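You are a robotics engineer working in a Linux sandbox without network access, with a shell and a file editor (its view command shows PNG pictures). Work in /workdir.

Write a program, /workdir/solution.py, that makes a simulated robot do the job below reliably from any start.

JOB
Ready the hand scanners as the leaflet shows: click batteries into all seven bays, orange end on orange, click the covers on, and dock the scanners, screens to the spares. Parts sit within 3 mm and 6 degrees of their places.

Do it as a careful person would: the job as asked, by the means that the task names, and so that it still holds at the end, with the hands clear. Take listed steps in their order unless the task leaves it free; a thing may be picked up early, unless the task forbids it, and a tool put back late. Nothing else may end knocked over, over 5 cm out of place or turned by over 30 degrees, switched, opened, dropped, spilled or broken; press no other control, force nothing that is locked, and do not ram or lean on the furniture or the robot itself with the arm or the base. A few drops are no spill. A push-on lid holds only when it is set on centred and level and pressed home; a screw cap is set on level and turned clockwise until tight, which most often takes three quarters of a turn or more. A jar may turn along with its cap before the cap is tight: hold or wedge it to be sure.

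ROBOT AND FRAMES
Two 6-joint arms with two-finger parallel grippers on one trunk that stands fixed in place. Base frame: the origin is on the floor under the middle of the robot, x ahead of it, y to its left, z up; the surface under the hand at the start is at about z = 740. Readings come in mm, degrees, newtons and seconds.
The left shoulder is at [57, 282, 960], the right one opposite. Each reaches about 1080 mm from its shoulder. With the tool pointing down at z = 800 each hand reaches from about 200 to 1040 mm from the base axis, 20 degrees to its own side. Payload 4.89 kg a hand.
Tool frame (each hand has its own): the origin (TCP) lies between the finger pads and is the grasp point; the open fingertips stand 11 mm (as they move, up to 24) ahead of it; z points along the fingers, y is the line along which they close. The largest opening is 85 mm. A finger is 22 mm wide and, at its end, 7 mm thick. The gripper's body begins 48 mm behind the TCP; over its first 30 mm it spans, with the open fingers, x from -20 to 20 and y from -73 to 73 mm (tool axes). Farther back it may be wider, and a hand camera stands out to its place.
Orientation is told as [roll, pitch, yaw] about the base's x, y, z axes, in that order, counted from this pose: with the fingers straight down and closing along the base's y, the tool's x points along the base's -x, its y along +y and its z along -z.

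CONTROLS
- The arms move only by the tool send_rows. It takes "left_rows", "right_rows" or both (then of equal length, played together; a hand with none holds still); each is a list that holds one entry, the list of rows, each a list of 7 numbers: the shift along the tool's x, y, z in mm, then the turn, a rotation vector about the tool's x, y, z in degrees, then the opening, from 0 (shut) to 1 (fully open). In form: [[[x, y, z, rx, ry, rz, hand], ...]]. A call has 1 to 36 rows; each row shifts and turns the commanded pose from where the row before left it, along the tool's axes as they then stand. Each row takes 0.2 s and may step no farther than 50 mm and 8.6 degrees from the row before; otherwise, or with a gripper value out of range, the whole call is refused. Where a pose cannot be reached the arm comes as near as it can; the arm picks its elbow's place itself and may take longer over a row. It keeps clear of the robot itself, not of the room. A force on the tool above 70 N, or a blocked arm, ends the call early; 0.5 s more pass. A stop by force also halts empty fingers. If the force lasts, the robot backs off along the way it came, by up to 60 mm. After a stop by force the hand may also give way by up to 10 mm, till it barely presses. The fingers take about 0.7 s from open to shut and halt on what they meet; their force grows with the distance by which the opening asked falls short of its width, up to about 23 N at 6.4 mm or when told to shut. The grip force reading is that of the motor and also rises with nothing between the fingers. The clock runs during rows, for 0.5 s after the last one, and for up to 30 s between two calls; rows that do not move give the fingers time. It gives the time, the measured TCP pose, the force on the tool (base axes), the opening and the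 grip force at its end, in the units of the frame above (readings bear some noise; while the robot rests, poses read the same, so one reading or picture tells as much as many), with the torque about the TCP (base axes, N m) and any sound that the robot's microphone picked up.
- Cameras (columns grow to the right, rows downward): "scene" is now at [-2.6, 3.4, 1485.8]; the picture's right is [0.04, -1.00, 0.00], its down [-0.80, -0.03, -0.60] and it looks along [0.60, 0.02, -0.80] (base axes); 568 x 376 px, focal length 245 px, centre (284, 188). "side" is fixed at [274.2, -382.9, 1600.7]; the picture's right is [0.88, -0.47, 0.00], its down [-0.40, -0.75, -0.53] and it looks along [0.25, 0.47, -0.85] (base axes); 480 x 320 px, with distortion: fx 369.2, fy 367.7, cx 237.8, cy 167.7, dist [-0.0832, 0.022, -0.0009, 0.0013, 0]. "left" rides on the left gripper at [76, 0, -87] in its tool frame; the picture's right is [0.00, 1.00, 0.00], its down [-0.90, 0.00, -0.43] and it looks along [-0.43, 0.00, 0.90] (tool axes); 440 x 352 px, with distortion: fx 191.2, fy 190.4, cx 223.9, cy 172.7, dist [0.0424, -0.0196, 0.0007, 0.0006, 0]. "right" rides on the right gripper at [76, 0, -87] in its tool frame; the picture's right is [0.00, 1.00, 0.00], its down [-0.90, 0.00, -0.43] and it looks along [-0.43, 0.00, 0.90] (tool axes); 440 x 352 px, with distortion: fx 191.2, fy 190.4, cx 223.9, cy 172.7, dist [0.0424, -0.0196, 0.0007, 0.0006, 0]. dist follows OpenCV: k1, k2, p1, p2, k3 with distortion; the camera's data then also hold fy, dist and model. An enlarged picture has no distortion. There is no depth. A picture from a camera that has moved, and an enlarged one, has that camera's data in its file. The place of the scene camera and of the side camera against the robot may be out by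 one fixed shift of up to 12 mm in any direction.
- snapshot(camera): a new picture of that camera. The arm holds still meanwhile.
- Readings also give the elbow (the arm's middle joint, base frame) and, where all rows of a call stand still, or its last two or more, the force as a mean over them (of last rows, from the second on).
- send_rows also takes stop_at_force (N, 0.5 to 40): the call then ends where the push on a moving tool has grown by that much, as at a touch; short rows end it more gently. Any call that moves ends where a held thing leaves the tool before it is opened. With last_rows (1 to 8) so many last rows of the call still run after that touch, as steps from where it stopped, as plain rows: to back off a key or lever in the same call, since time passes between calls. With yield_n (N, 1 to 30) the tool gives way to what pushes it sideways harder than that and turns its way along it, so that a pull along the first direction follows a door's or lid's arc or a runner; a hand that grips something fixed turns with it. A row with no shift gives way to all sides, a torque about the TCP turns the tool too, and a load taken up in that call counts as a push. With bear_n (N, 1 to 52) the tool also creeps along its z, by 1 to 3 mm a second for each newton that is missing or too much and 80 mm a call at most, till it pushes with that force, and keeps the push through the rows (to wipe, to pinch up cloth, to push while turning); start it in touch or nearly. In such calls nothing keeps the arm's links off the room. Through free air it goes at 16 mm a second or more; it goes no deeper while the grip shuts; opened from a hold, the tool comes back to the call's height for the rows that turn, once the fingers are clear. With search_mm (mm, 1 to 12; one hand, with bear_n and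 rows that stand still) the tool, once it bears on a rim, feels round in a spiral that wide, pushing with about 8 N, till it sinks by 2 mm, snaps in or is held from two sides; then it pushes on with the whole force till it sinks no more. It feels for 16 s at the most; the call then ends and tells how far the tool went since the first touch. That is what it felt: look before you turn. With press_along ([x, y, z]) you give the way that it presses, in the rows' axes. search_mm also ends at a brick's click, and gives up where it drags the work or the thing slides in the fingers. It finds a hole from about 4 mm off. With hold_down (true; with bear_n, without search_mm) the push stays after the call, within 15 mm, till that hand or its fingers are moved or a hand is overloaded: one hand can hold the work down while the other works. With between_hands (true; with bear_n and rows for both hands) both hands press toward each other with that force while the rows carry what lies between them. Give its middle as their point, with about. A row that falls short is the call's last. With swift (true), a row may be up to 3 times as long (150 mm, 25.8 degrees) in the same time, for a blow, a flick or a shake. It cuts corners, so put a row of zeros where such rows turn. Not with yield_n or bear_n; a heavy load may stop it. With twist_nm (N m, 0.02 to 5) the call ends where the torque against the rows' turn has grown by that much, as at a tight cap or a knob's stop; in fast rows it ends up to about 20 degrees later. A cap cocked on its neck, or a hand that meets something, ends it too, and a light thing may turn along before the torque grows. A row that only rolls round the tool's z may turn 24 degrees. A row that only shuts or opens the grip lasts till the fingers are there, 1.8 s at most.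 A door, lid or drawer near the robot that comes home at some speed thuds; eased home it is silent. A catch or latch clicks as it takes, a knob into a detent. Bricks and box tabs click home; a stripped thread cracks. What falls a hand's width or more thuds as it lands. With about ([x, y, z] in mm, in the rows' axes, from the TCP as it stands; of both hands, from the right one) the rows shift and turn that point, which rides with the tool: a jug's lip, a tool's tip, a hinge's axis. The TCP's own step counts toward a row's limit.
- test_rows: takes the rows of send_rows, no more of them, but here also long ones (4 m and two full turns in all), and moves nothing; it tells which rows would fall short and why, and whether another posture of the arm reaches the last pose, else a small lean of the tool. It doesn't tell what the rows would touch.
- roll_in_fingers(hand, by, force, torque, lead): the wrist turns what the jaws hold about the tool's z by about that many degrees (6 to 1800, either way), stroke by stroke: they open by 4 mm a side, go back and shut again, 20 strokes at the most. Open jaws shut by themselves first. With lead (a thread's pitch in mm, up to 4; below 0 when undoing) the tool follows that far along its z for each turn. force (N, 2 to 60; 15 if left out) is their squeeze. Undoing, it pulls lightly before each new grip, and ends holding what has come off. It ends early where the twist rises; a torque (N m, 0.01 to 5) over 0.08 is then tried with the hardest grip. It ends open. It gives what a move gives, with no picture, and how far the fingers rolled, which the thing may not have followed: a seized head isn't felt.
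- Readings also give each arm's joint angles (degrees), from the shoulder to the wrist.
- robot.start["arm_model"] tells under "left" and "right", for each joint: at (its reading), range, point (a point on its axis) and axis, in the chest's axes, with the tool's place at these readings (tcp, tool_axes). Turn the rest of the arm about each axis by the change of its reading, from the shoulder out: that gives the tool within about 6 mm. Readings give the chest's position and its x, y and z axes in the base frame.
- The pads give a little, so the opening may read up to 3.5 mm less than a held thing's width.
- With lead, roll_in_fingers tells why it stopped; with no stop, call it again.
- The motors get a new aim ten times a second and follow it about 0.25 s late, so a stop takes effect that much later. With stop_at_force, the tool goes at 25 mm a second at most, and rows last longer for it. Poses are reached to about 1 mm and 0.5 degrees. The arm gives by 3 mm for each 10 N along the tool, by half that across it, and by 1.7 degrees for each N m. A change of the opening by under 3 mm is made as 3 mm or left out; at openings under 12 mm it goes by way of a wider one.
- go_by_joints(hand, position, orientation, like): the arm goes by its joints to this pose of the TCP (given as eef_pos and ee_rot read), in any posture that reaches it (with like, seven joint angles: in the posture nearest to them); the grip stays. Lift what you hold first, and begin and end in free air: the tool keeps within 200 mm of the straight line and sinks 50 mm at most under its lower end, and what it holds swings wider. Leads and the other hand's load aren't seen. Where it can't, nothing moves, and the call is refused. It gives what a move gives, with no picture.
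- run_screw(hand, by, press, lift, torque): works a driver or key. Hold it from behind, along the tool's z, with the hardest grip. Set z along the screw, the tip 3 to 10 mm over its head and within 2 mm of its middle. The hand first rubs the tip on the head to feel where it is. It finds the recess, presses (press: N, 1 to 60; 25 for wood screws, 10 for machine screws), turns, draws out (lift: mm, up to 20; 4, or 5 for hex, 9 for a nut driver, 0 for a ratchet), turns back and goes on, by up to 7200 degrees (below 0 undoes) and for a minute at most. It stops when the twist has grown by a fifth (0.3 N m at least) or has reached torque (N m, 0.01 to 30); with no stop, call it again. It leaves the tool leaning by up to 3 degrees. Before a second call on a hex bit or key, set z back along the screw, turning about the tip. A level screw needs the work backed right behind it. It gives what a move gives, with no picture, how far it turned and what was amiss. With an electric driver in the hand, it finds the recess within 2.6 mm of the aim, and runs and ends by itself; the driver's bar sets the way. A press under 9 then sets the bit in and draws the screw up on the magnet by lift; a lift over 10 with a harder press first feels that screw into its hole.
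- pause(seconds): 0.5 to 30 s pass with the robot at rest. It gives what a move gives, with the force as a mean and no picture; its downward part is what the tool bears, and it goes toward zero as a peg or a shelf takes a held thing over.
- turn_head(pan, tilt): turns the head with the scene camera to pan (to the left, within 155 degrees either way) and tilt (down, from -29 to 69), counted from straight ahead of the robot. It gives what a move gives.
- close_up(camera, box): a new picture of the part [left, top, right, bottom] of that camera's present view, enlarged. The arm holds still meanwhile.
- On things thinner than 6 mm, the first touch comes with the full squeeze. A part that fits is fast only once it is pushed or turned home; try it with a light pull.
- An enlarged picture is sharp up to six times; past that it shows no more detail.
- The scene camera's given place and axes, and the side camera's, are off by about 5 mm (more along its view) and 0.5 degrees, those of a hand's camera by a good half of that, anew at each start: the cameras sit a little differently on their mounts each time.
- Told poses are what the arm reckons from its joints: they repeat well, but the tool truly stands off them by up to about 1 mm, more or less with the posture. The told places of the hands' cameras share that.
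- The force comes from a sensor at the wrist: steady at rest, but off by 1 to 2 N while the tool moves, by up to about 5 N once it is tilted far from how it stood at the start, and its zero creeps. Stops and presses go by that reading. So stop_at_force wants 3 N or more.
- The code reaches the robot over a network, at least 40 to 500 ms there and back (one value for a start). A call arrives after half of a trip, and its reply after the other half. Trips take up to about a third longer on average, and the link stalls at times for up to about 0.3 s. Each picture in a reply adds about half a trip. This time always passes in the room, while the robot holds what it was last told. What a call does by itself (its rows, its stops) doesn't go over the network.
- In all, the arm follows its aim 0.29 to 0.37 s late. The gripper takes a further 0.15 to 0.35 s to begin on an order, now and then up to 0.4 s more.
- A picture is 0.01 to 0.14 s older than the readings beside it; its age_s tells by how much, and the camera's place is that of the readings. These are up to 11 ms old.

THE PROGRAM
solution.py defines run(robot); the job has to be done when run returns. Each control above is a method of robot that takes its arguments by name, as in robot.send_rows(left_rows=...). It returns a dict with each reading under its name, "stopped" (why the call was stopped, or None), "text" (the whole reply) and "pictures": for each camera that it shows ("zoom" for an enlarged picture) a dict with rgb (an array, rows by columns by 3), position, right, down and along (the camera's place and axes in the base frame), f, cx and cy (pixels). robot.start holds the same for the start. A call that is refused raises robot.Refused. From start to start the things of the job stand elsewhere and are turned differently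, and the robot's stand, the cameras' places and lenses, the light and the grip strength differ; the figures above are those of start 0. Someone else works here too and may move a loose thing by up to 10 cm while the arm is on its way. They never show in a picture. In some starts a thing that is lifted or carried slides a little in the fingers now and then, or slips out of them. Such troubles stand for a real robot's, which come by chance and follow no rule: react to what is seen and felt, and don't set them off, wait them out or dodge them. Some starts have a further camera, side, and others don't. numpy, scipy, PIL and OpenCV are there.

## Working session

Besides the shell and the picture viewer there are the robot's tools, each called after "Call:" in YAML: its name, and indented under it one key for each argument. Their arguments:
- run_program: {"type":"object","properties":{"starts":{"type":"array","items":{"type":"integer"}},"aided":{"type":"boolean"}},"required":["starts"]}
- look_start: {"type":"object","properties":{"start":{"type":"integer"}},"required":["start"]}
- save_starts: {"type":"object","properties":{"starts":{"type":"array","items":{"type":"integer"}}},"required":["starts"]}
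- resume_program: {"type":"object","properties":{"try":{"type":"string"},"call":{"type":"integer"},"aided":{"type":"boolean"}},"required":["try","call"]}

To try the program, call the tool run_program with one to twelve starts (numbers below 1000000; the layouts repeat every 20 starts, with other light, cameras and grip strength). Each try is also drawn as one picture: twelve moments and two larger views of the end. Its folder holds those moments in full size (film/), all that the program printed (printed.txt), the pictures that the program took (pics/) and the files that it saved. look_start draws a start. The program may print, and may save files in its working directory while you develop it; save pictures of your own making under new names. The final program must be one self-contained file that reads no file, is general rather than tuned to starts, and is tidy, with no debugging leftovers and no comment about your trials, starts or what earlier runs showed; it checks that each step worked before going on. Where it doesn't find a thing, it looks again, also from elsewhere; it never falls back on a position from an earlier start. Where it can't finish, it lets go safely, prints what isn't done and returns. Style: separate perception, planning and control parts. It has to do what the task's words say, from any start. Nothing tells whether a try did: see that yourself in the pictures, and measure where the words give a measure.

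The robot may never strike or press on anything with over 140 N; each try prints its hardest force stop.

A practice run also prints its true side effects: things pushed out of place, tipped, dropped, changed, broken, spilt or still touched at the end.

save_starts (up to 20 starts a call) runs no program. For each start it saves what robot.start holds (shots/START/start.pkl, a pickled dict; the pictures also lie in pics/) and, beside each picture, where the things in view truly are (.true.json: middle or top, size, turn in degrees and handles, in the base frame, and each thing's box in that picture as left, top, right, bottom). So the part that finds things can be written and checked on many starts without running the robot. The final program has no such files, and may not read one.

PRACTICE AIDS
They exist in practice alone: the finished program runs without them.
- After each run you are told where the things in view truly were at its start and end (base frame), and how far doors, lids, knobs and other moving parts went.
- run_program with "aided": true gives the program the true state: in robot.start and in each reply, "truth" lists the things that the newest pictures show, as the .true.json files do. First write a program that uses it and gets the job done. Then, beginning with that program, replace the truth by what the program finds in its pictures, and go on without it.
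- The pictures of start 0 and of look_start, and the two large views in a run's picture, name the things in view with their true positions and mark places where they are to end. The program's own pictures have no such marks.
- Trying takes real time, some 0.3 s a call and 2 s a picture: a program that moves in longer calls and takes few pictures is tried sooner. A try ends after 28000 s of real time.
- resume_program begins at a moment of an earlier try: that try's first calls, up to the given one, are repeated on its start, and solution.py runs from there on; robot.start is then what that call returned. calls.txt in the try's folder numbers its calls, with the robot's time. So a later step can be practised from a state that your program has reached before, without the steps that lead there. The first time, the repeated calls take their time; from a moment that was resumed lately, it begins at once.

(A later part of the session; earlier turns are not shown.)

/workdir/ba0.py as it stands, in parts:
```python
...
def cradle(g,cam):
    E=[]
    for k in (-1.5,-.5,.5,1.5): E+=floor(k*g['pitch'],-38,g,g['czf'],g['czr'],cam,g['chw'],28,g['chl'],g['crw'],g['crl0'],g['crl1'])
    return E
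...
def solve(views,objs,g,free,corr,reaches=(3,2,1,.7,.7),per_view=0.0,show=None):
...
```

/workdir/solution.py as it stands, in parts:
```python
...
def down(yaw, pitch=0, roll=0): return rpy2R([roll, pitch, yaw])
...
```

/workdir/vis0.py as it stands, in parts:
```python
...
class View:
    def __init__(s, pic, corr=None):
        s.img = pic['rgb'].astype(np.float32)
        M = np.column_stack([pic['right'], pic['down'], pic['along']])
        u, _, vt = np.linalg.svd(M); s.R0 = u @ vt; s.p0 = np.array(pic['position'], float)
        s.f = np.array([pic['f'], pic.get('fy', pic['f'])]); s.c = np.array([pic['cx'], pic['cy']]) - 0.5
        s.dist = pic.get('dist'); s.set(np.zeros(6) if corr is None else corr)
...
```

View /workdir/tmp/a.png

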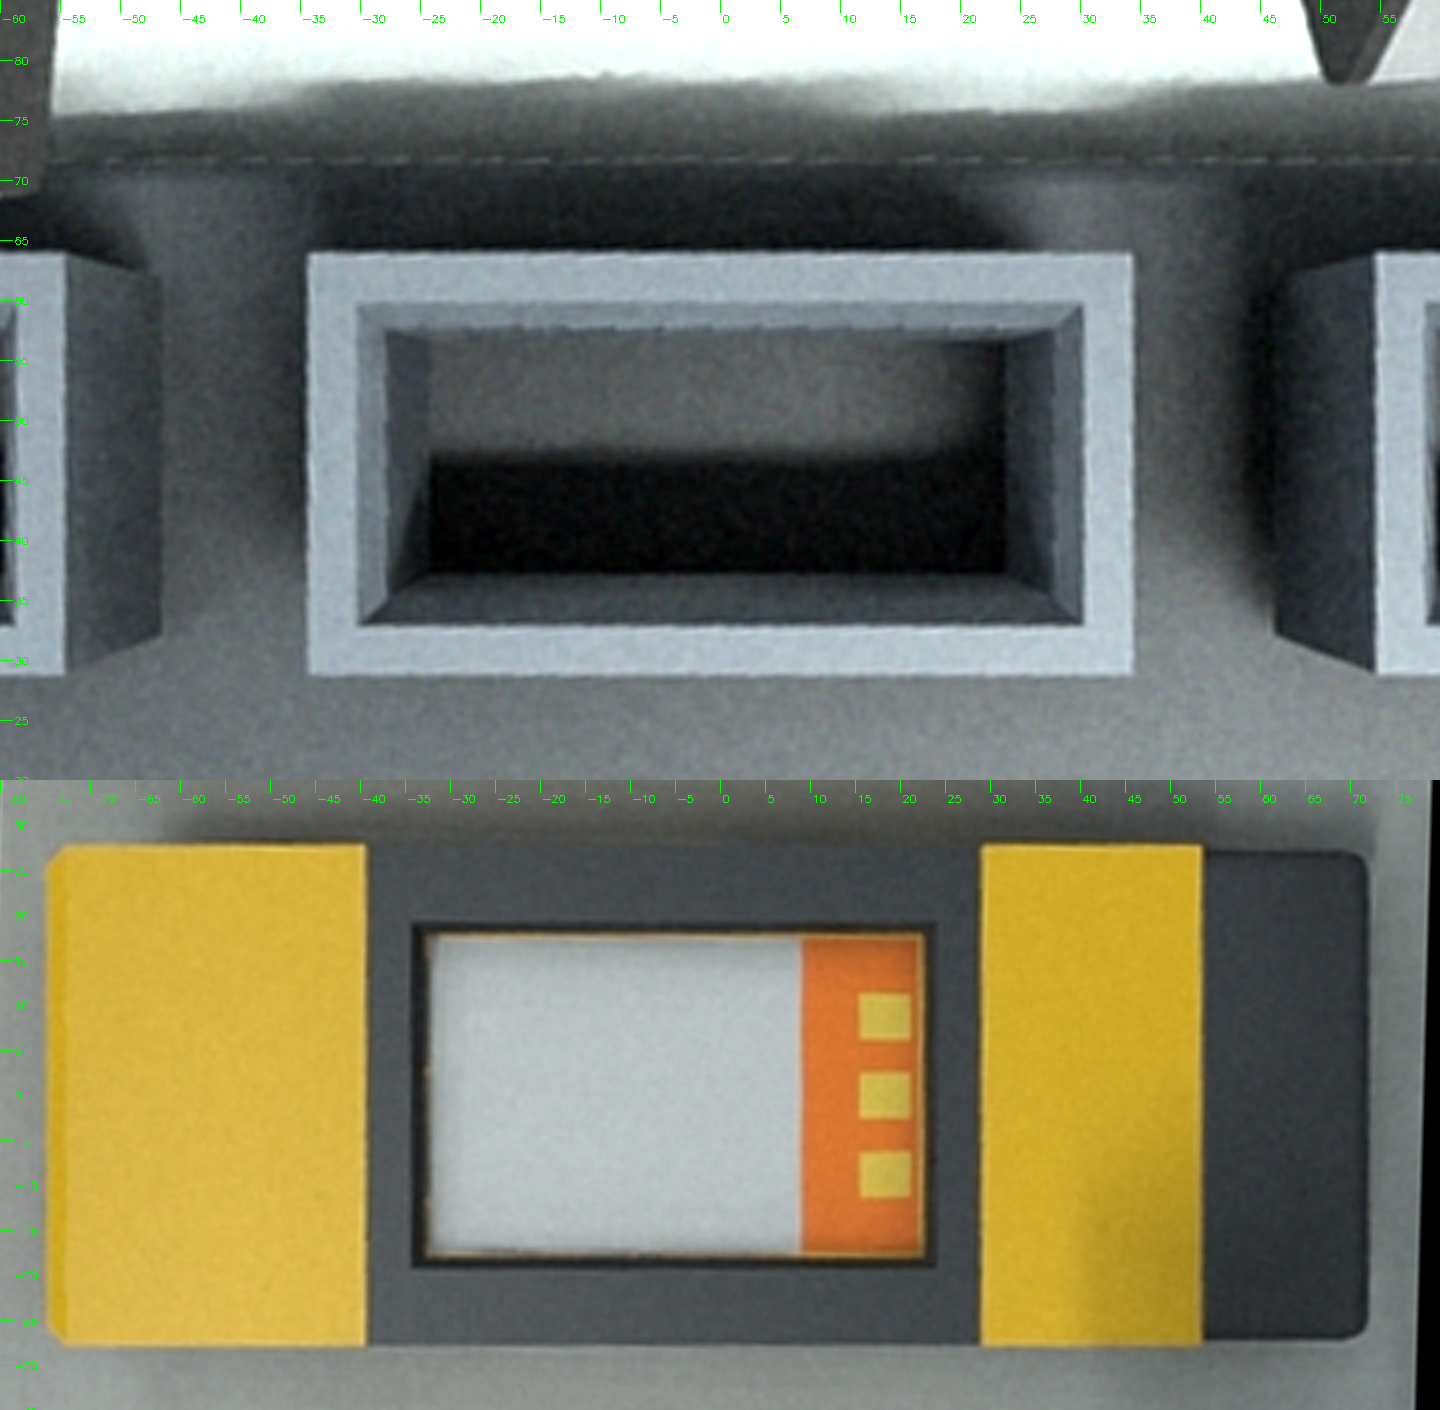

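```bash
mkdir -p /workdir/src; cd /workdir/src; cat > a_head.py <<'EOF'
"""Ready the hand scanners: batteries into all seven bays, covers on, scanners docked.

Lengths are in mm, angles in degrees, forces in N. A pose is a 4 x 4 matrix, in the base frame
unless its name says otherwise. A part's frame has its origin in the middle of its underside,
x across the part, y toward its orange end (the cradle's: toward the docks) and z up.
"""
import math
from collections import namedtuple

import cv2
import numpy as np
from scipy.optimize import least_squares
from scipy.spatial.transform import Rotation

SIDES = ("left", "right")


# ======================================================================================
# Geometry
# ======================================================================================

def shift(x=0.0, y=0.0, z=0.0):
    pose = np.eye(4)
    pose[:3, 3] = x, y, z
    return pose


def turn(x=0.0, y=0.0, z=0.0):
    """The pose turned by the rotation vector (x, y, z)."""
    pose = np.eye(4)
    pose[:3, :3] = Rotation.from_rotvec(np.radians([x, y, z])).as_matrix()
    return pose


def nudge(six):
    return shift(*six[:3]) @ turn(*six[3:])


def difference(a, b):
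    """Shift and rotation vector that lead from pose a to pose b, in a's axes."""
    step = inverse(a) @ b
    return np.r_[step[:3, 3], np.degrees(Rotation.from_matrix(step[:3, :3]).as_rotvec())]


def inverse(pose):
    back = np.eye(4)
    back[:3, :3] = pose[:3, :3].T
    back[:3, 3] = -pose[:3, :3].T @ pose[:3, 3]
    return back


def carry(pose, points):
    return np.asarray(points, float) @ pose[:3, :3].T + pose[:3, 3]


def lying(x, y, z, yaw):
    return shift(x, y, z) @ turn(z=yaw)


def yaw_of(pose):
    """The turn about the vertical of a level part or of a tool that points down."""
    return math.degrees(math.atan2(-pose[0, 1], pose[1, 1]))


def wrap(angle):
    return (angle + 180.0) % 360.0 - 180.0


def apart(a, b):
    """Horizontal distance between two poses."""
    return float(np.linalg.norm(a[:2, 3] - b[:2, 3]))


def at_height(pose, z):
    return shift(z=z - pose[2, 3]) @ pose


FINGERS_DOWN = np.diag([-1.0, 1.0, -1.0, 1.0])


def fingertip_lead(opening):
    """How far the fingertips stand ahead of the TCP: the fingers swing on 57.5 mm links."""
    return math.sqrt(57.5 ** 2 - (opening / 2 - 5.6) ** 2) - 33.1

EOF
cat > b_percept.py <<'EOF'

# ======================================================================================
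# Perception: models of the parts
# ======================================================================================

# Colour measures (weights of red, green and blue) that rise across an edge.
LIGHT = np.array([0.35, 0.5, 0.15])
RED = np.array([1.0, 0.0, 0.0])
GREEN = np.array([0.0, 1.0, 0.0])
WARM = np.array([0.6, 0.0, -0.8])
YELLOW = np.array([0.6, 0.5, -0.6])

SPARE_BAYS = [shift(x, -38.2, 16.0) for x in (-96, -32, 32, 96)]
DOCKS = [shift(x, 46.6, 16.0) for x in (-90, 0, 90)]
DOCK_DEPTH = 28.0
SCANNER_BAY = shift(0, -5.0, 18.5)
COVER_SEAT = shift(0, -5.0, 22.0)


def edge(a, b, colour, count, trim=1.5, face=(0, 0, 1)):
    """Points on the edge a-b as rows (point, tangent, side, colour).

    The colour measure is higher on the left of the edge, seen from outside its face.
    """
    a, b = np.array(a, float), np.array(b, float)
    length = np.linalg.norm(b - a)
    tangent = (b - a) / length
    along = np.linspace(trim, length - trim, count) if count > 1 else [length / 2]
    return [np.r_[a + tangent * s, tangent, np.cross(face, tangent), colour] for s in along]


def outline(x0, x1, y0, y1, z, colour, count, trim=1.5):
    """The near, right, far and left edge of a level rectangle that is richer in the colour."""
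    corners = [(x0, y0, z), (x1, y0, z), (x1, y1, z), (x0, y1, z)]
    return [edge(corners[k], corners[(k + 1) % 4], colour, count, trim) for k in range(4)]


def bay_edges(bay, eye, rim, depth):
    """The printed floor of an empty bay, as far as its rim lets the eye see it."""
    x, y, floor = bay[:3, 3]

    def border(middle, half, sign, seen_from):
        lip = middle + sign * (half + rim)
        hidden_to = lip + (lip - seen_from) * depth / (eye[2] - floor - depth)
        if sign * (hidden_to - middle) < half:
            return lip, floor + depth
        return middle + sign * half, floor

    (right, z1), (left, z2) = border(x, 18, 1, eye[0]), border(x, 18, -1, eye[0])
    (far, z3), (near, z4) = border(y, 28, 1, eye[1]), border(y, 28, -1, eye[1])
    rows = edge((right, y - 24, z1), (right, y + 12, z1), LIGHT, 8)
    rows += edge((left, y + 12, z2), (left, y - 24, z2), LIGHT, 8)
    rows += edge((x + 16, far, z3), (x - 16, far, z3), RED, 7)
    rows += edge((x - 16, near, z4), (x + 16, near, z4), LIGHT, 7)
    rows += edge((x - 15, y + 14.5, floor), (x + 15, y + 14.5, floor), WARM, 8)
    for pad in (x - 9, x, x + 9):
        sides = outline(pad - 2.6, pad + 2.6, y + 21.1, y + 27.0, floor + 0.1, GREEN, 1)
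        rows += sides[0] + sides[1] + sides[3]
    return rows


def dock_edges(dock):
    x, y, floor = dock[:3, 3]
    top = floor + DOCK_DEPTH
    sides = outline(x - 34.8, x + 34.8, y - 17.8, y + 17.8, top, LIGHT, 6, 4)
    del sides[2]
    sides += outline(x - 30.6, x + 30.6, y - 13.6, y + 13.6, top, -LIGHT, 6, 4)
    return sum(sides, [])


def cradle_edges(eye, bays=SPARE_BAYS, docks=()):
    rows = [row for bay in bays for row in bay_edges(bay, eye, 0.6, 3.0)]
    return rows + [row for dock in docks for row in dock_edges(dock)]


def scanner_edges(eye, bay=False):
    """The yellow bands on a scanner's back and, if asked, its empty bay."""
    z = 22.0
    rows = edge((26, -39.6, z), (-26, -39.6, z), YELLOW, 10)
    rows += edge((-26, 29.2, z), (26, 29.2, z), YELLOW, 10)
    rows += edge((26, 53.9, z), (-26, 53.9, z), YELLOW, 10)
    if eye[0] < 27:
        rows += edge((28, -71, z), (28, -41, z), YELLOW, 7) + edge((28, 31, z), (28, 52, z), YELLOW, 5)
    if eye[0] > -27:
        rows += edge((-28, -41, z), (-28, -71, z), YELLOW, 7) + edge((-28, 52, z), (-28, 31, z), YELLOW, 5)
    return rows + (bay_edges(SCANNER_BAY, eye, 1.1, 3.5) if bay else [])


def battery_edges(eye):
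    z = 13.0
    rows = sum(outline(-15.1, 15.1, -25.1, 11.1, z + 0.1, RED, 8, 2), [])
    rows += edge((-17, 15, z), (17, 15, z), WARM, 10)
    if eye[1] < 26:
        rows += edge((17, 28, z), (-17, 28, z), WARM, 8)
    if eye[0] < 17:
        rows += edge((18, 16, z), (18, 28, z), WARM, 4)
    if eye[0] > -17:
        rows += edge((-18, 28, z), (-18, 16, z), WARM, 4)
    return rows


def cover_edges(eye):
    """The outline of a cover's top: darker than the ground, lighter than its own walls."""
    walls = (eye[1] < -32, eye[0] > 22, eye[1] > 32, eye[0] < -22)
    dark = outline(-22, 22, -32, 32, 12.0, -LIGHT, 12, 2)
    light = outline(-22, 22, -32, 32, 12.0, LIGHT, 12, 2)
    return sum((b if seen else a for a, b, seen in zip(dark, light, walls)), [])


# ======================================================================================
# Perception: pictures
# ======================================================================================

Marks = namedtuple("Marks", "points pixels normals tried")
Fit = namedtuple("Fit", "pose support count")


def gripper_boxes(opening):
    """Boxes (low corner, high corner) in the tool frame that hold the gripper's parts."""
    half, tip = opening / 2, fingertip_lead(opening)
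    boxes = [((-38, -40, -150), (38, 40, -72)), ((-21, -45, -80), (21, 45, -56))]
    for (x, y0, y1, z0, z1) in ((12.5, half - 1, half + 12, tip - 40, tip + 1.5),
                                (21, half - 3, half + 33, tip - 62, tip - 37),
                                (21, 5, 75, -95, tip - 58)):
        boxes += [((-x, y0, z0), (x, y1, z1)), ((-x, -y1, z0), (x, -y0, z1))]
    return boxes


class View:
    """One picture with its camera, and the boxes (pose, low, high) that block its sight."""

    def __init__(self, picture, mount_error=np.eye(4), blockers=()):
        self.image = picture["rgb"].astype(np.float32)
        u, _, vt = np.linalg.svd(np.column_stack([picture[k] for k in ("right", "down", "along")]))
        self.told = shift(*picture["position"])
        self.told[:3, :3] = u @ vt
        self.pose = self.told @ mount_error
        self.focal = np.array([picture["f"], picture.get("fy", picture["f"])])
        self.centre = np.array([picture["cx"], picture["cy"]]) - 0.5
        self.distortion = picture.get("dist")
        self.blockers = list(blockers)

    def project(self, points, camera=None):
        local = carry(inverse(self.pose if camera is None else camera), points)
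        flat = np.clip(local[..., :2] / np.maximum(local[..., 2:], 1.0), -1.9, 1.9)
        if self.distortion is not None:
            k1, k2, p1, p2, k3 = self.distortion
            x, y = flat[..., 0], flat[..., 1]
            r2 = x * x + y * y
            gain = 1 + r2 * (k1 + r2 * (k2 + r2 * k3))
            flat = np.stack([x * gain + 2 * p1 * x * y + p2 * (r2 + 2 * x * x),
                             y * gain + 2 * p2 * x * y + p1 * (r2 + 2 * y * y)], -1)
        return flat * self.focal + self.centre

    def sample(self, pixels):
        pixels = pixels.astype(np.float32)
        return cv2.remap(self.image, pixels[..., 0], pixels[..., 1], cv2.INTER_CUBIC,
                         borderMode=cv2.BORDER_REPLICATE)

    def sees(self, points, margin=3.0):
        height, width = self.image.shape[:2]
        pixels = self.project(points)
        seen = np.all((pixels > margin) & (pixels < np.array([width, height]) - 1 - margin), -1)
        for pose, low, high in self.blockers:
            back = inverse(pose)
            eye = carry(back, self.pose[:3, 3])
            rays = carry(back, points) - eye + 1e-9
            a, b = (np.array(low) - eye) / rays, (np.array(high) - eye) / rays
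            enter, leave = np.minimum(a, b).max(-1), np.maximum(a, b).min(-1)
            seen &= ~((enter < leave) & (enter < 1) & (leave > 0))
        return seen

    def marks(self, model, pose, reach):
        """Seek the model's edges within reach (mm) of where the pose puts them."""
        rows = np.array(model(carry(inverse(pose), self.pose[:3, 3])))
        rows = rows[self.sees(carry(pose, rows[:, :3]))]
        if not len(rows):
            return Marks(np.zeros((0, 3)), np.zeros((0, 2)), np.zeros((0, 2)), 0)
        points = rows[:, :3]
        pixels = self.project(carry(pose, points))
        along = self.project(carry(pose, points + 0.5 * rows[:, 3:6])) - pixels
        aside = self.project(carry(pose, points + 0.5 * rows[:, 6:9])) - pixels
        normals = along[:, ::-1] * [-1, 1] / np.linalg.norm(along, axis=1, keepdims=True)
        normals *= np.where((normals * aside).sum(1, keepdims=True) < 0, -1, 1)
        span = max(2.0, reach * 2 * np.median(np.linalg.norm(along, axis=1)))
        offsets = np.arange(-span, span + 0.01, 0.25)
        line = pixels[:, None] + normals[:, None] * offsets[:, None]
        colours = sum(self.sample(line + along[:, None] * k) for k in (-2, -1, 0, 1, 2)) / 5
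        measure = (colours * rows[:, None, 9:]).sum(2).astype(np.float32)
        slope = 4 * np.gradient(cv2.GaussianBlur(measure, (13, 1), 2.0), axis=1)
        best = slope[:, 1:-1].argmax(1) + 1
        before, peak, after = (slope[np.arange(len(best)), best + k] for k in (-1, 0, 1))
        fine = np.clip(0.5 * (before - after) / np.minimum(before - 2 * peak + after, -1e-6), -1, 1)
        found = (peak > 2.0) & (peak >= before) & (peak >= after)
        pixels = pixels + normals * (offsets[best] + 0.25 * fine)[:, None]
        return Marks(points[found], pixels[found], normals[found], len(rows))

    def misses(self, marks, pose, camera=None):
        """How many pixels each mark lies off the model's edge."""
        return ((self.project(carry(pose, marks.points), camera) - marks.pixels) * marks.normals).sum(1)

    def fit(self, model, guess, spread, reaches=(4, 2, 1, 0.7)):
        """The pose near the guess that lays the model's edges on those in the picture.

        spread tells how far each of the guess's three shifts and three turns may be out.
        """
        prior = np.diag(1 / np.square(spread))
        six = np.zeros(6)
        for reach in reaches:
            marks = self.marks(model, guess @ nudge(six), reach)
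            if len(marks.points) < 8:
                return Fit(guess, 0.0, 0)
            pose = guess @ nudge(six)
            base = self.misses(marks, pose)
            slopes = np.stack([self.misses(marks, guess @ nudge(six + 0.01 * axis)) - base
                               for axis in np.eye(6)], 1) / 0.01
            step = np.zeros(6)
            for scale in (1.0, 0.6, 0.35, 0.2, 0.2):
                misses = base + slopes @ step
                weighted = slopes.T * (4 / (1 + (misses / max(0.3, 1.5 * scale * reach)) ** 2))
                step -= np.linalg.solve(weighted @ slopes + prior, weighted @ misses + prior @ (six + step))
            six += step
        pose = guess @ nudge(six)
        count = int((np.abs(self.misses(marks, pose)) < 0.8).sum())
        return Fit(pose, count / marks.tried, count)


def calibrate(views, cradle):
    """The mount error of a hand's camera and the cradle's pose, from views of the empty cradle.

    Each view may also be a little out by itself, as the told poses of the arm are.
    """
    def unpack(x):
        cameras = [shift(*own) @ view.told @ nudge(x[:6]) for view, own in zip(views, x[10:].reshape(-1, 3))]
        return cameras, cradle @ lying(*x[6:10])

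    def misfit(x):
        cameras, pose = unpack(x)
        misses = [view.misses(seen, pose, camera) for view, seen, camera in zip(views, marks, cameras)]
        return np.concatenate([m / np.sqrt(np.sqrt(1 + (m / 0.3) ** 2)) for m in misses] + [0.5 * x / spread])

    spread = np.r_[3, 3, 5, 0.5, 0.5, 0.5, 30, 30, 0.6, 5, np.full(3 * len(views), 0.35)]
    marks = [view.marks(cradle_edges, view.fit(cradle_edges, cradle, (8, 8, 6, 1, 1, 2), (6, 4, 2, 1, 0.7)).pose, 0.7) for view in views]
    x = least_squares(misfit, np.zeros(len(spread)), method="lm").x
    print('calib', np.round(x, 2), [np.round(np.median(np.abs(v.misses(m, unpack(x)[1], c))), 2) for v, m, c in zip(views, marks, unpack(x)[0])])
    return nudge(x[:6]), unpack(x)[1]

EOF
cat > x_hand.py <<'EOF'

class Rig:
    def __init__(self, robot):
        self.robot = robot; self.reply = robot.start
        self.hands = {s: Hand(self, s) for s in SIDES}
    def call(self, name, **a):
        self.reply = getattr(self.robot, name)(**a); return self.reply
KNOWN = set()
class Hand:
    def __init__(self, rig, side):
        self.rig, self.side = rig, side
        self.aim = self.pose; self.opening = 85.0; self.mount = np.eye(4)
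    @property
    def pose(self):
        r = self.rig.reply
        p = shift(*r[self.side + '_eef_pos'])
        p[:3, :3] = Rotation.from_euler('xyz', r[self.side + '_ee_rot'], degrees=True).as_matrix() @ FINGERS_DOWN[:3, :3]
        return p
    def rows(self, poses, step, spin):
        rows, at = [], self.aim
        for goal in poses:
            d = difference(at, goal)
            n = max(1, math.ceil(np.linalg.norm(d[:3]) / step), math.ceil(np.linalg.norm(d[3:]) / spin))
            for k in range(n):
                rows.append([*map(float, turn(*(-d[3:] * k / n))[:3, :3] @ d[:3] / n), *map(float, d[3:] / n), self.opening / 85])
            at = goal
        return rows
    def go(self, *poses, opening=None, step=40, spin=8.4, still=0, tag='', **kw):
        if opening is not None: self.opening = opening
        rows = self.rows(poses or [self.aim], step, spin) + [[0.] * 6 + [self.opening / 85]] * still
        for k in range(0, len(rows), 36):
            r = self.rig.call('send_rows', **{self.side + '_rows': [rows[k:k + 36]]}, **kw)
            if r['stopped']: break
        goal = poses[-1] if poses else self.aim
        self.log(tag, goal)
        self.aim = self.pose if r['stopped'] or 'bear_n' in kw else goal
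        return r
    def log(self, tag, goal):
        r = self.rig.reply; s = self.side
        extra = [l for l in r['text'].split('\n') if not l.startswith(('left', 'right', 'time_s', 'chest', 'head', 'truth'))]
        print(tag, s, 't', r['time_s'], r[s + '_eef_pos'], r[s + '_ee_rot'], 'err', np.round(difference(goal, self.pose), 2).tolist(), 'F', r[s + '_force'], 'T', r[s + '_ft_torque'], 'w', r[s + '_grip_width'], r[s + '_gripper_force'], extra)
        new = set(r) - KNOWN
        if new and KNOWN: print('   new keys', {k: r[k] for k in new})
        KNOWN.update(r)
    def settle(self, goal, tol=0.15, n=3):
        for _ in range(n):
            d = difference(self.pose, goal)
            if np.abs(d[:3]).max() < tol and np.abs(d[3:]).max() < 0.15: break
            self.go(self.aim @ nudge(d), still=1, tag='  settle')
            print('     now', np.round(difference(goal, self.pose), 2).tolist())
    def look(self, zoom=None, name=None, at=(220, 172)):
        if zoom:
            box = [at[0] - 220 / zoom, at[1] - 176 / zoom, at[0] + 220 / zoom, at[1] + 176 / zoom]
            pic = self.rig.robot.close_up(camera=self.side, box=[int(b) for b in box])['pictures']['zoom']
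        else: pic = self.rig.robot.snapshot(camera=self.side)['pictures'][self.side]
        p = self.pose
        v = View(pic, self.mount, [(p, *b) for b in gripper_boxes(self.rig.reply[self.side + '_grip_width'])])
        v.tool = p
        if name:
            import pickle
            cv2.imwrite(name + '.png', pic['rgb'][..., ::-1]); pickle.dump(dict(pic, tool=p, mount=self.mount, w=self.rig.reply[self.side + '_grip_width']), open(name + '.pkl', 'wb'))
        return v
def show(name, fit):
    p = fit.pose if isinstance(fit, Fit) else fit
    print('   ', name, np.round(p[:3, 3], 2).tolist(), np.round(Rotation.from_matrix(p[:3, :3]).as_euler('xyz', degrees=True), 2).tolist(), fit[1:] if isinstance(fit, Fit) else '')
def tool(x, y, z, yaw, pitch=0): return lying(x, y, z, yaw) @ turn(y=pitch) @ FINGERS_DOWN
def viewing(target, dist, yaw, pitch):
    t = tool(0, 0, 0, yaw, pitch)
    return shift(*(np.array(target) - carry(t, np.array([76, 0, -87]) + dist * np.array([-0.43, 0, 0.903])))) @ t
def calib(h, cradle, yaws):
    views = []
    for k, (yaw, pitch, dist) in enumerate(yaws):
        h.go(viewing(carry(cradle, (0, -38, 16)), dist, yaw, pitch), still=1)
        views.append(h.look(1.5, f'cal_{h.side}{k}', at=(220, 150)))
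    h.mount, cr = calibrate(views, cradle); show('cradle', cr)
    return cr
EOF
cat > e1.py <<'EOF'
LEVEL = (5, 5, .3, .02, .02, 6)
def pick(h, guess, model, width, tip, flip, name):
    grasp = lambda p: p @ shift(z=tip + fingertip_lead(width)) @ turn(z=90 + 180 * flip) @ FINGERS_DOWN
    h.go(at_height(h.aim, 860), at_height(grasp(guess), 860), shift(z=60) @ grasp(guess) @ shift(x=-20), opening=width + 14, still=1)
    f = h.look(2, name + 'a').fit(model, guess, LEVEL); show('pick', f)
    g = grasp(f.pose)
    h.go(shift(z=25) @ g, g, step=15, still=1, tag='down')
    h.go(opening=0, still=1, tag='shut')
    held = inverse(h.pose) @ f.pose; show('held by pick', held)
    h.go(shift(z=45) @ g, step=15, still=1, tag='lift')
    v = h.look(2, name + 'b'); f = v.fit(model, v.tool @ held, (2, 2, 2, 2, 2, 2)); show('held seen', Fit(inverse(v.tool) @ f.pose, *f[1:]))
    return held
def place(h, held, model, host, hostmodel, seat, name, err=(0, 0)):
    goal = host @ seat @ inverse(held)
    h.go(at_height(h.aim, 840), at_height(goal @ shift(x=-38), 840), shift(z=45) @ goal @ shift(x=-38), still=1)
    v = h.look(2, name + 'c')
    f = v.fit(model, v.tool @ held, (2, 2, 2, 2, 2, 2)); held = inverse(v.tool) @ f.pose; show('held seen', Fit(held, *f[1:]))
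    v.blockers.append((f.pose, (-23, -33, 0), (23, 33, 13)) if model is cover_edges else (f.pose, (-19, -29, 0), (19, 29, 14)))
    show('host free', v.fit(hostmodel, host, (5, 5, 3, .5, .5, 3)))
    f = v.fit(hostmodel, host, (5, 5, 3, .05, .05, 3)); show('host', f); host = f.pose
    goal = host @ seat @ shift(*err) @ inverse(held)
    up = 13 if model is cover_edges else 6
    h.go(shift(z=45) @ goal, shift(z=up) @ goal, step=20, still=1); h.settle(shift(z=up) @ goal)
    for k in range(up + 14):
        r = h.go(shift(z=-1) @ h.aim, tag='  push'); print('       z over seat', round(h.pose[2, 3] - goal[2, 3], 2))
        if r[h.side + '_force'][2] > 30: break
    v = h.look(2, name + 'd'); f = v.fit(model, v.tool @ held, (2, 2, 2, 2, 2, 2)); show('held seen', Fit(inverse(v.tool) @ f.pose, *f[1:])); show('in seat', inverse(host @ seat) @ f.pose)
    h.go(goal)
    h.go(opening=56 if model is cover_edges else 48, still=1, tag='open')
    h.go(shift(z=45) @ goal @ shift(), step=15, still=1)
    v = h.look(2, name + 'e'); f = v.fit(model, host @ seat, (2, 2, 2, 2, 2, 2)); show('in seat', Fit(inverse(host @ seat) @ f.pose, *f[1:]))
    return host
def run(robot):
    rig = Rig(robot); L, R = rig.hands['left'], rig.hands['right']
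    L.go(tool(500, 480, 1020, 0))
    cr = calib(R, lying(639, 105, 740, -94), [(0, 0, 230), (70, 20, 200), (-70, 20, 200), (0, 35, 200)])
    R.go(tool(600, 0, 880, 0))
    held = pick(R, lying(647, -236, 740, -64), battery_edges, 36, 5.5, 0, 'b1')
    place(R, held, battery_edges, cr, cradle_edges, SPARE_BAYS[3], 'b1')
    held = pick(R, lying(425, -210, 740, -178), battery_edges, 36, 5.5, 0, 'b2')
    sc = place(R, held, battery_edges, lying(448, 124, 740, -88), lambda e: scanner_edges(e, True), SCANNER_BAY, 'b2')
    held = pick(R, lying(396, 8, 740, 144), cover_edges, 44, 3, 1, 'c1')
    place(R, held, cover_edges, sc, scanner_edges, COVER_SEAT, 'c1')
EOF
cat a_head.py b_percept.py x_hand.py e1.py > ../solution.py
```

```text
(no output)
```

Call:
run_program:
  starts: [0]

```text
start 0: the program ran to its end; ended at 183 s after 128 calls; force stops 0; side effects: none; picture: runs/004_start0/film.png
truly, at the start (base frame, mm): charging cradle middle [639.0, 105.0, 762.0], turned -94.0 degrees; hand scanner middle [455.0, 322.0, 751.0], turned 59.0 degrees; hand scanner middle [439.0, 205.0, 751.0], turned -94.0 degrees; hand scanner middle [447.0, 124.0, 751.0], turned -88.0 degrees; scanner battery middle [647.0, -236.0, 746.0], turned -64.0 degrees; scanner battery middle [379.0, -88.0, 746.0], turned 169.0 degrees; scanner battery middle [561.0, -159.0, 746.0], turned 38.0 degrees; scanner battery middle [688.0, -144.0, 746.0], turned 84.0 degrees; scanner battery middle [485.0, 21.0, 746.0], turned 102.0 degrees; scanner battery middle [469.0, -96.0, 746.0], turned 47.0 degrees; scanner battery middle [425.0, -210.0, 746.0], turned -178.0 degrees; battery cover middle [586.0, 400.0, 746.0], turned -87.0 degrees; battery cover middle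 [795.0, 296.0, 746.0], turned -41.0 degrees; battery cover middle [396.0, 8.0, 746.0], turned 144.0 degrees; red end stop middle [585.0, 480.0, 771.0], turned 0.0 degrees; bearing block middle [517.0, 460.0, 751.0], turned -90.0 degrees
truly, at the end (base frame, mm): charging cradle middle [639.0, 105.0, 762.0], turned -94.0 degrees; hand scanner middle [455.0, 322.0, 751.0], turned 59.0 degrees; hand scanner middle [439.0, 205.0, 751.0], turned -94.0 degrees; hand scanner middle [446.0, 128.0, 751.0], turned -89.0 degrees; scanner battery middle [594.0, 12.0, 763.0], turned -95.0 degrees; scanner battery middle [379.0, -88.0, 746.0], turned 169.0 degrees; scanner battery middle [561.0, -159.0, 746.0], turned 38.0 degrees; scanner battery middle [688.0, -144.0, 746.0], turned 84.0 degrees; scanner battery middle [485.0, 21.0, 746.0], turned 102.0 degrees; scanner battery middle [469.0, -96.0, 746.0], turned 47.0 degrees; scanner battery middle [442.0, 127.0, 765.0], turned -88.0 degrees; battery cover middle [586.0, 400.0, 746.0], turned -87.0 degrees; battery cover middle [795.0, 296.0, 746.0], turned -41.0 degrees; battery cover middle [442.0, 127.0, 768.0], turned -89.0 degrees; red end stop middle [585.0, 480.0, 771.0], turned 0.0 degrees; bearing block middle [517.0, 460.0, 751.0], turned -90.0 degrees
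9, -0.14] F [-1.7, -1.9, 14.3] T [-0.18, 0.16, 0.0] w 44.4 23.1 []
       z over seat 0.36
  push right t 167.1 [440.4, 125.1, 785.7] [-0.1, 0.4, -178.6] err [0.41, -2.09, -4.81, -0.2, -0.11, -0.14] F [-1.6, -2.0, 14.7] T [-0.24, 0.22, -0.01] w 44.4 22.8 ['heard: snap']
       z over seat -0.44
  push right t 168.3 [440.4, 125.1, 785.7] [-0.2, 0.4, -178.6] err [0.41, -2.09, -5.81, -0.1, -0.11, -0.14] F [-1.8, -2.0, 16.3] T [-0.29, 0.27, 0.0] w 44.4 22.6 []
       z over seat -0.44
  push right t 169.5 [440.4, 125.1, 785.7] [-0.2, 0.5, -178.6] err [0.42, -2.1, -6.81, -0.1, -0.01, -0.14] F [-2.3, -2.5, 18.8] T [-0.3, 0.26, -0.01] w 44.4 22.7 []
       z over seat -0.44
  push right t 170.8 [440.4, 125.1, 785.7] [-0.2, 0.6, -178.6] err [0.43, -2.1, -7.81, -0.1, 0.09, -0.14] F [-3.1, -3.4, 21.3] T [-0.28, 0.22, -0.01] w 44.4 23.1 []
       z over seat -0.44
  push right t 171.9 [440.4, 125.2, 785.6] [-0.2, 0.6, -178.6] err [0.44, -2.21, -8.71, -0.1, 0.09, -0.14] F [-3.8, -4.0, 23.2] T [-0.28, 0.18, -0.01] w 44.4 22.6 []
       z over seat -0.54
  push right t 173.1 [440.5, 125.2, 785.4] [-0.3, 0.7, -178.6] err [0.55, -2.21, -9.51, 0.0, 0.19, -0.14] F [-4.5, -4.5, 24.9] T [-0.28, 0.14, -0.02] w 44.4 23.3 []
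       z over seat -0.74
  push right t 174.3 [440.6, 125.4, 783.7] [-0.2, 0.7, -178.6] err [0.65, -2.4, -8.81, -0.1, 0.19, -0.14] F [-3.8, -4.4, 23.1] T [-0.24, 0.09, -0.02] w 44.4 23.4 []
       z over seat -2.44
  push right t 175.5 [440.6, 125.4, 783.7] [-0.2, 0.7, -178.6] err [0.66, -2.41, -9.81, -0.1, 0.19, -0.14] F [-2.4, -4.7, 24.4] T [-0.26, 0.1, 0.0] w 44.4 23.0 []
       z over seat -2.44
  push right t 176.8 [440.6, 125.5, 783.7] [-0.2, 0.8, -178.6] err [0.67, -2.51, -10.81, -0.1, 0.29, -0.14] F [-2.8, -5.0, 26.7] T [-0.32, 0.11, 0.0] w 44.4 22.8 []
       z over seat -2.44
    held seen [3.0, -0.2, 21.96] [179.03, -2.38, 91.78] (0.7741935483870968, 24)
    in seat [0.25, 0.8, -0.25] [-0.18, 2.6, -1.77] 
 right t 178.5 [439.5, 127.0, 783.8] [-0.2, 0.6, -178.6] err [-0.27, -2.04, 2.35, -0.1, 0.15, -0.16] F [0.3, 0.5, -1.2] T [-0.12, -0.02, -0.03] w 44.4 23.2 []
open right t 180.3 [439.4, 127.2, 785.0] [-0.3, 0.6, -178.6] err [-0.36, -2.24, 1.15, 0.0, 0.15, -0.16] F [0.4, 0.4, -0.1] T [-0.06, 0.06, -0.01] w 56.9 0.1 []
 right t 182.3 [439.5, 127.1, 829.7] [-0.3, 0.6, -178.6] err [-0.26, -2.14, 1.45, 0.0, 0.15, -0.16] F [0.4, -0.1, -0.9] T [0.01, 0.06, -0.02] w 56.9 0.1 []
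    in seat [0.39, 4.19, 6.69] [-0.18, 0.52, -0.37] (0.6458333333333334, 31)
```

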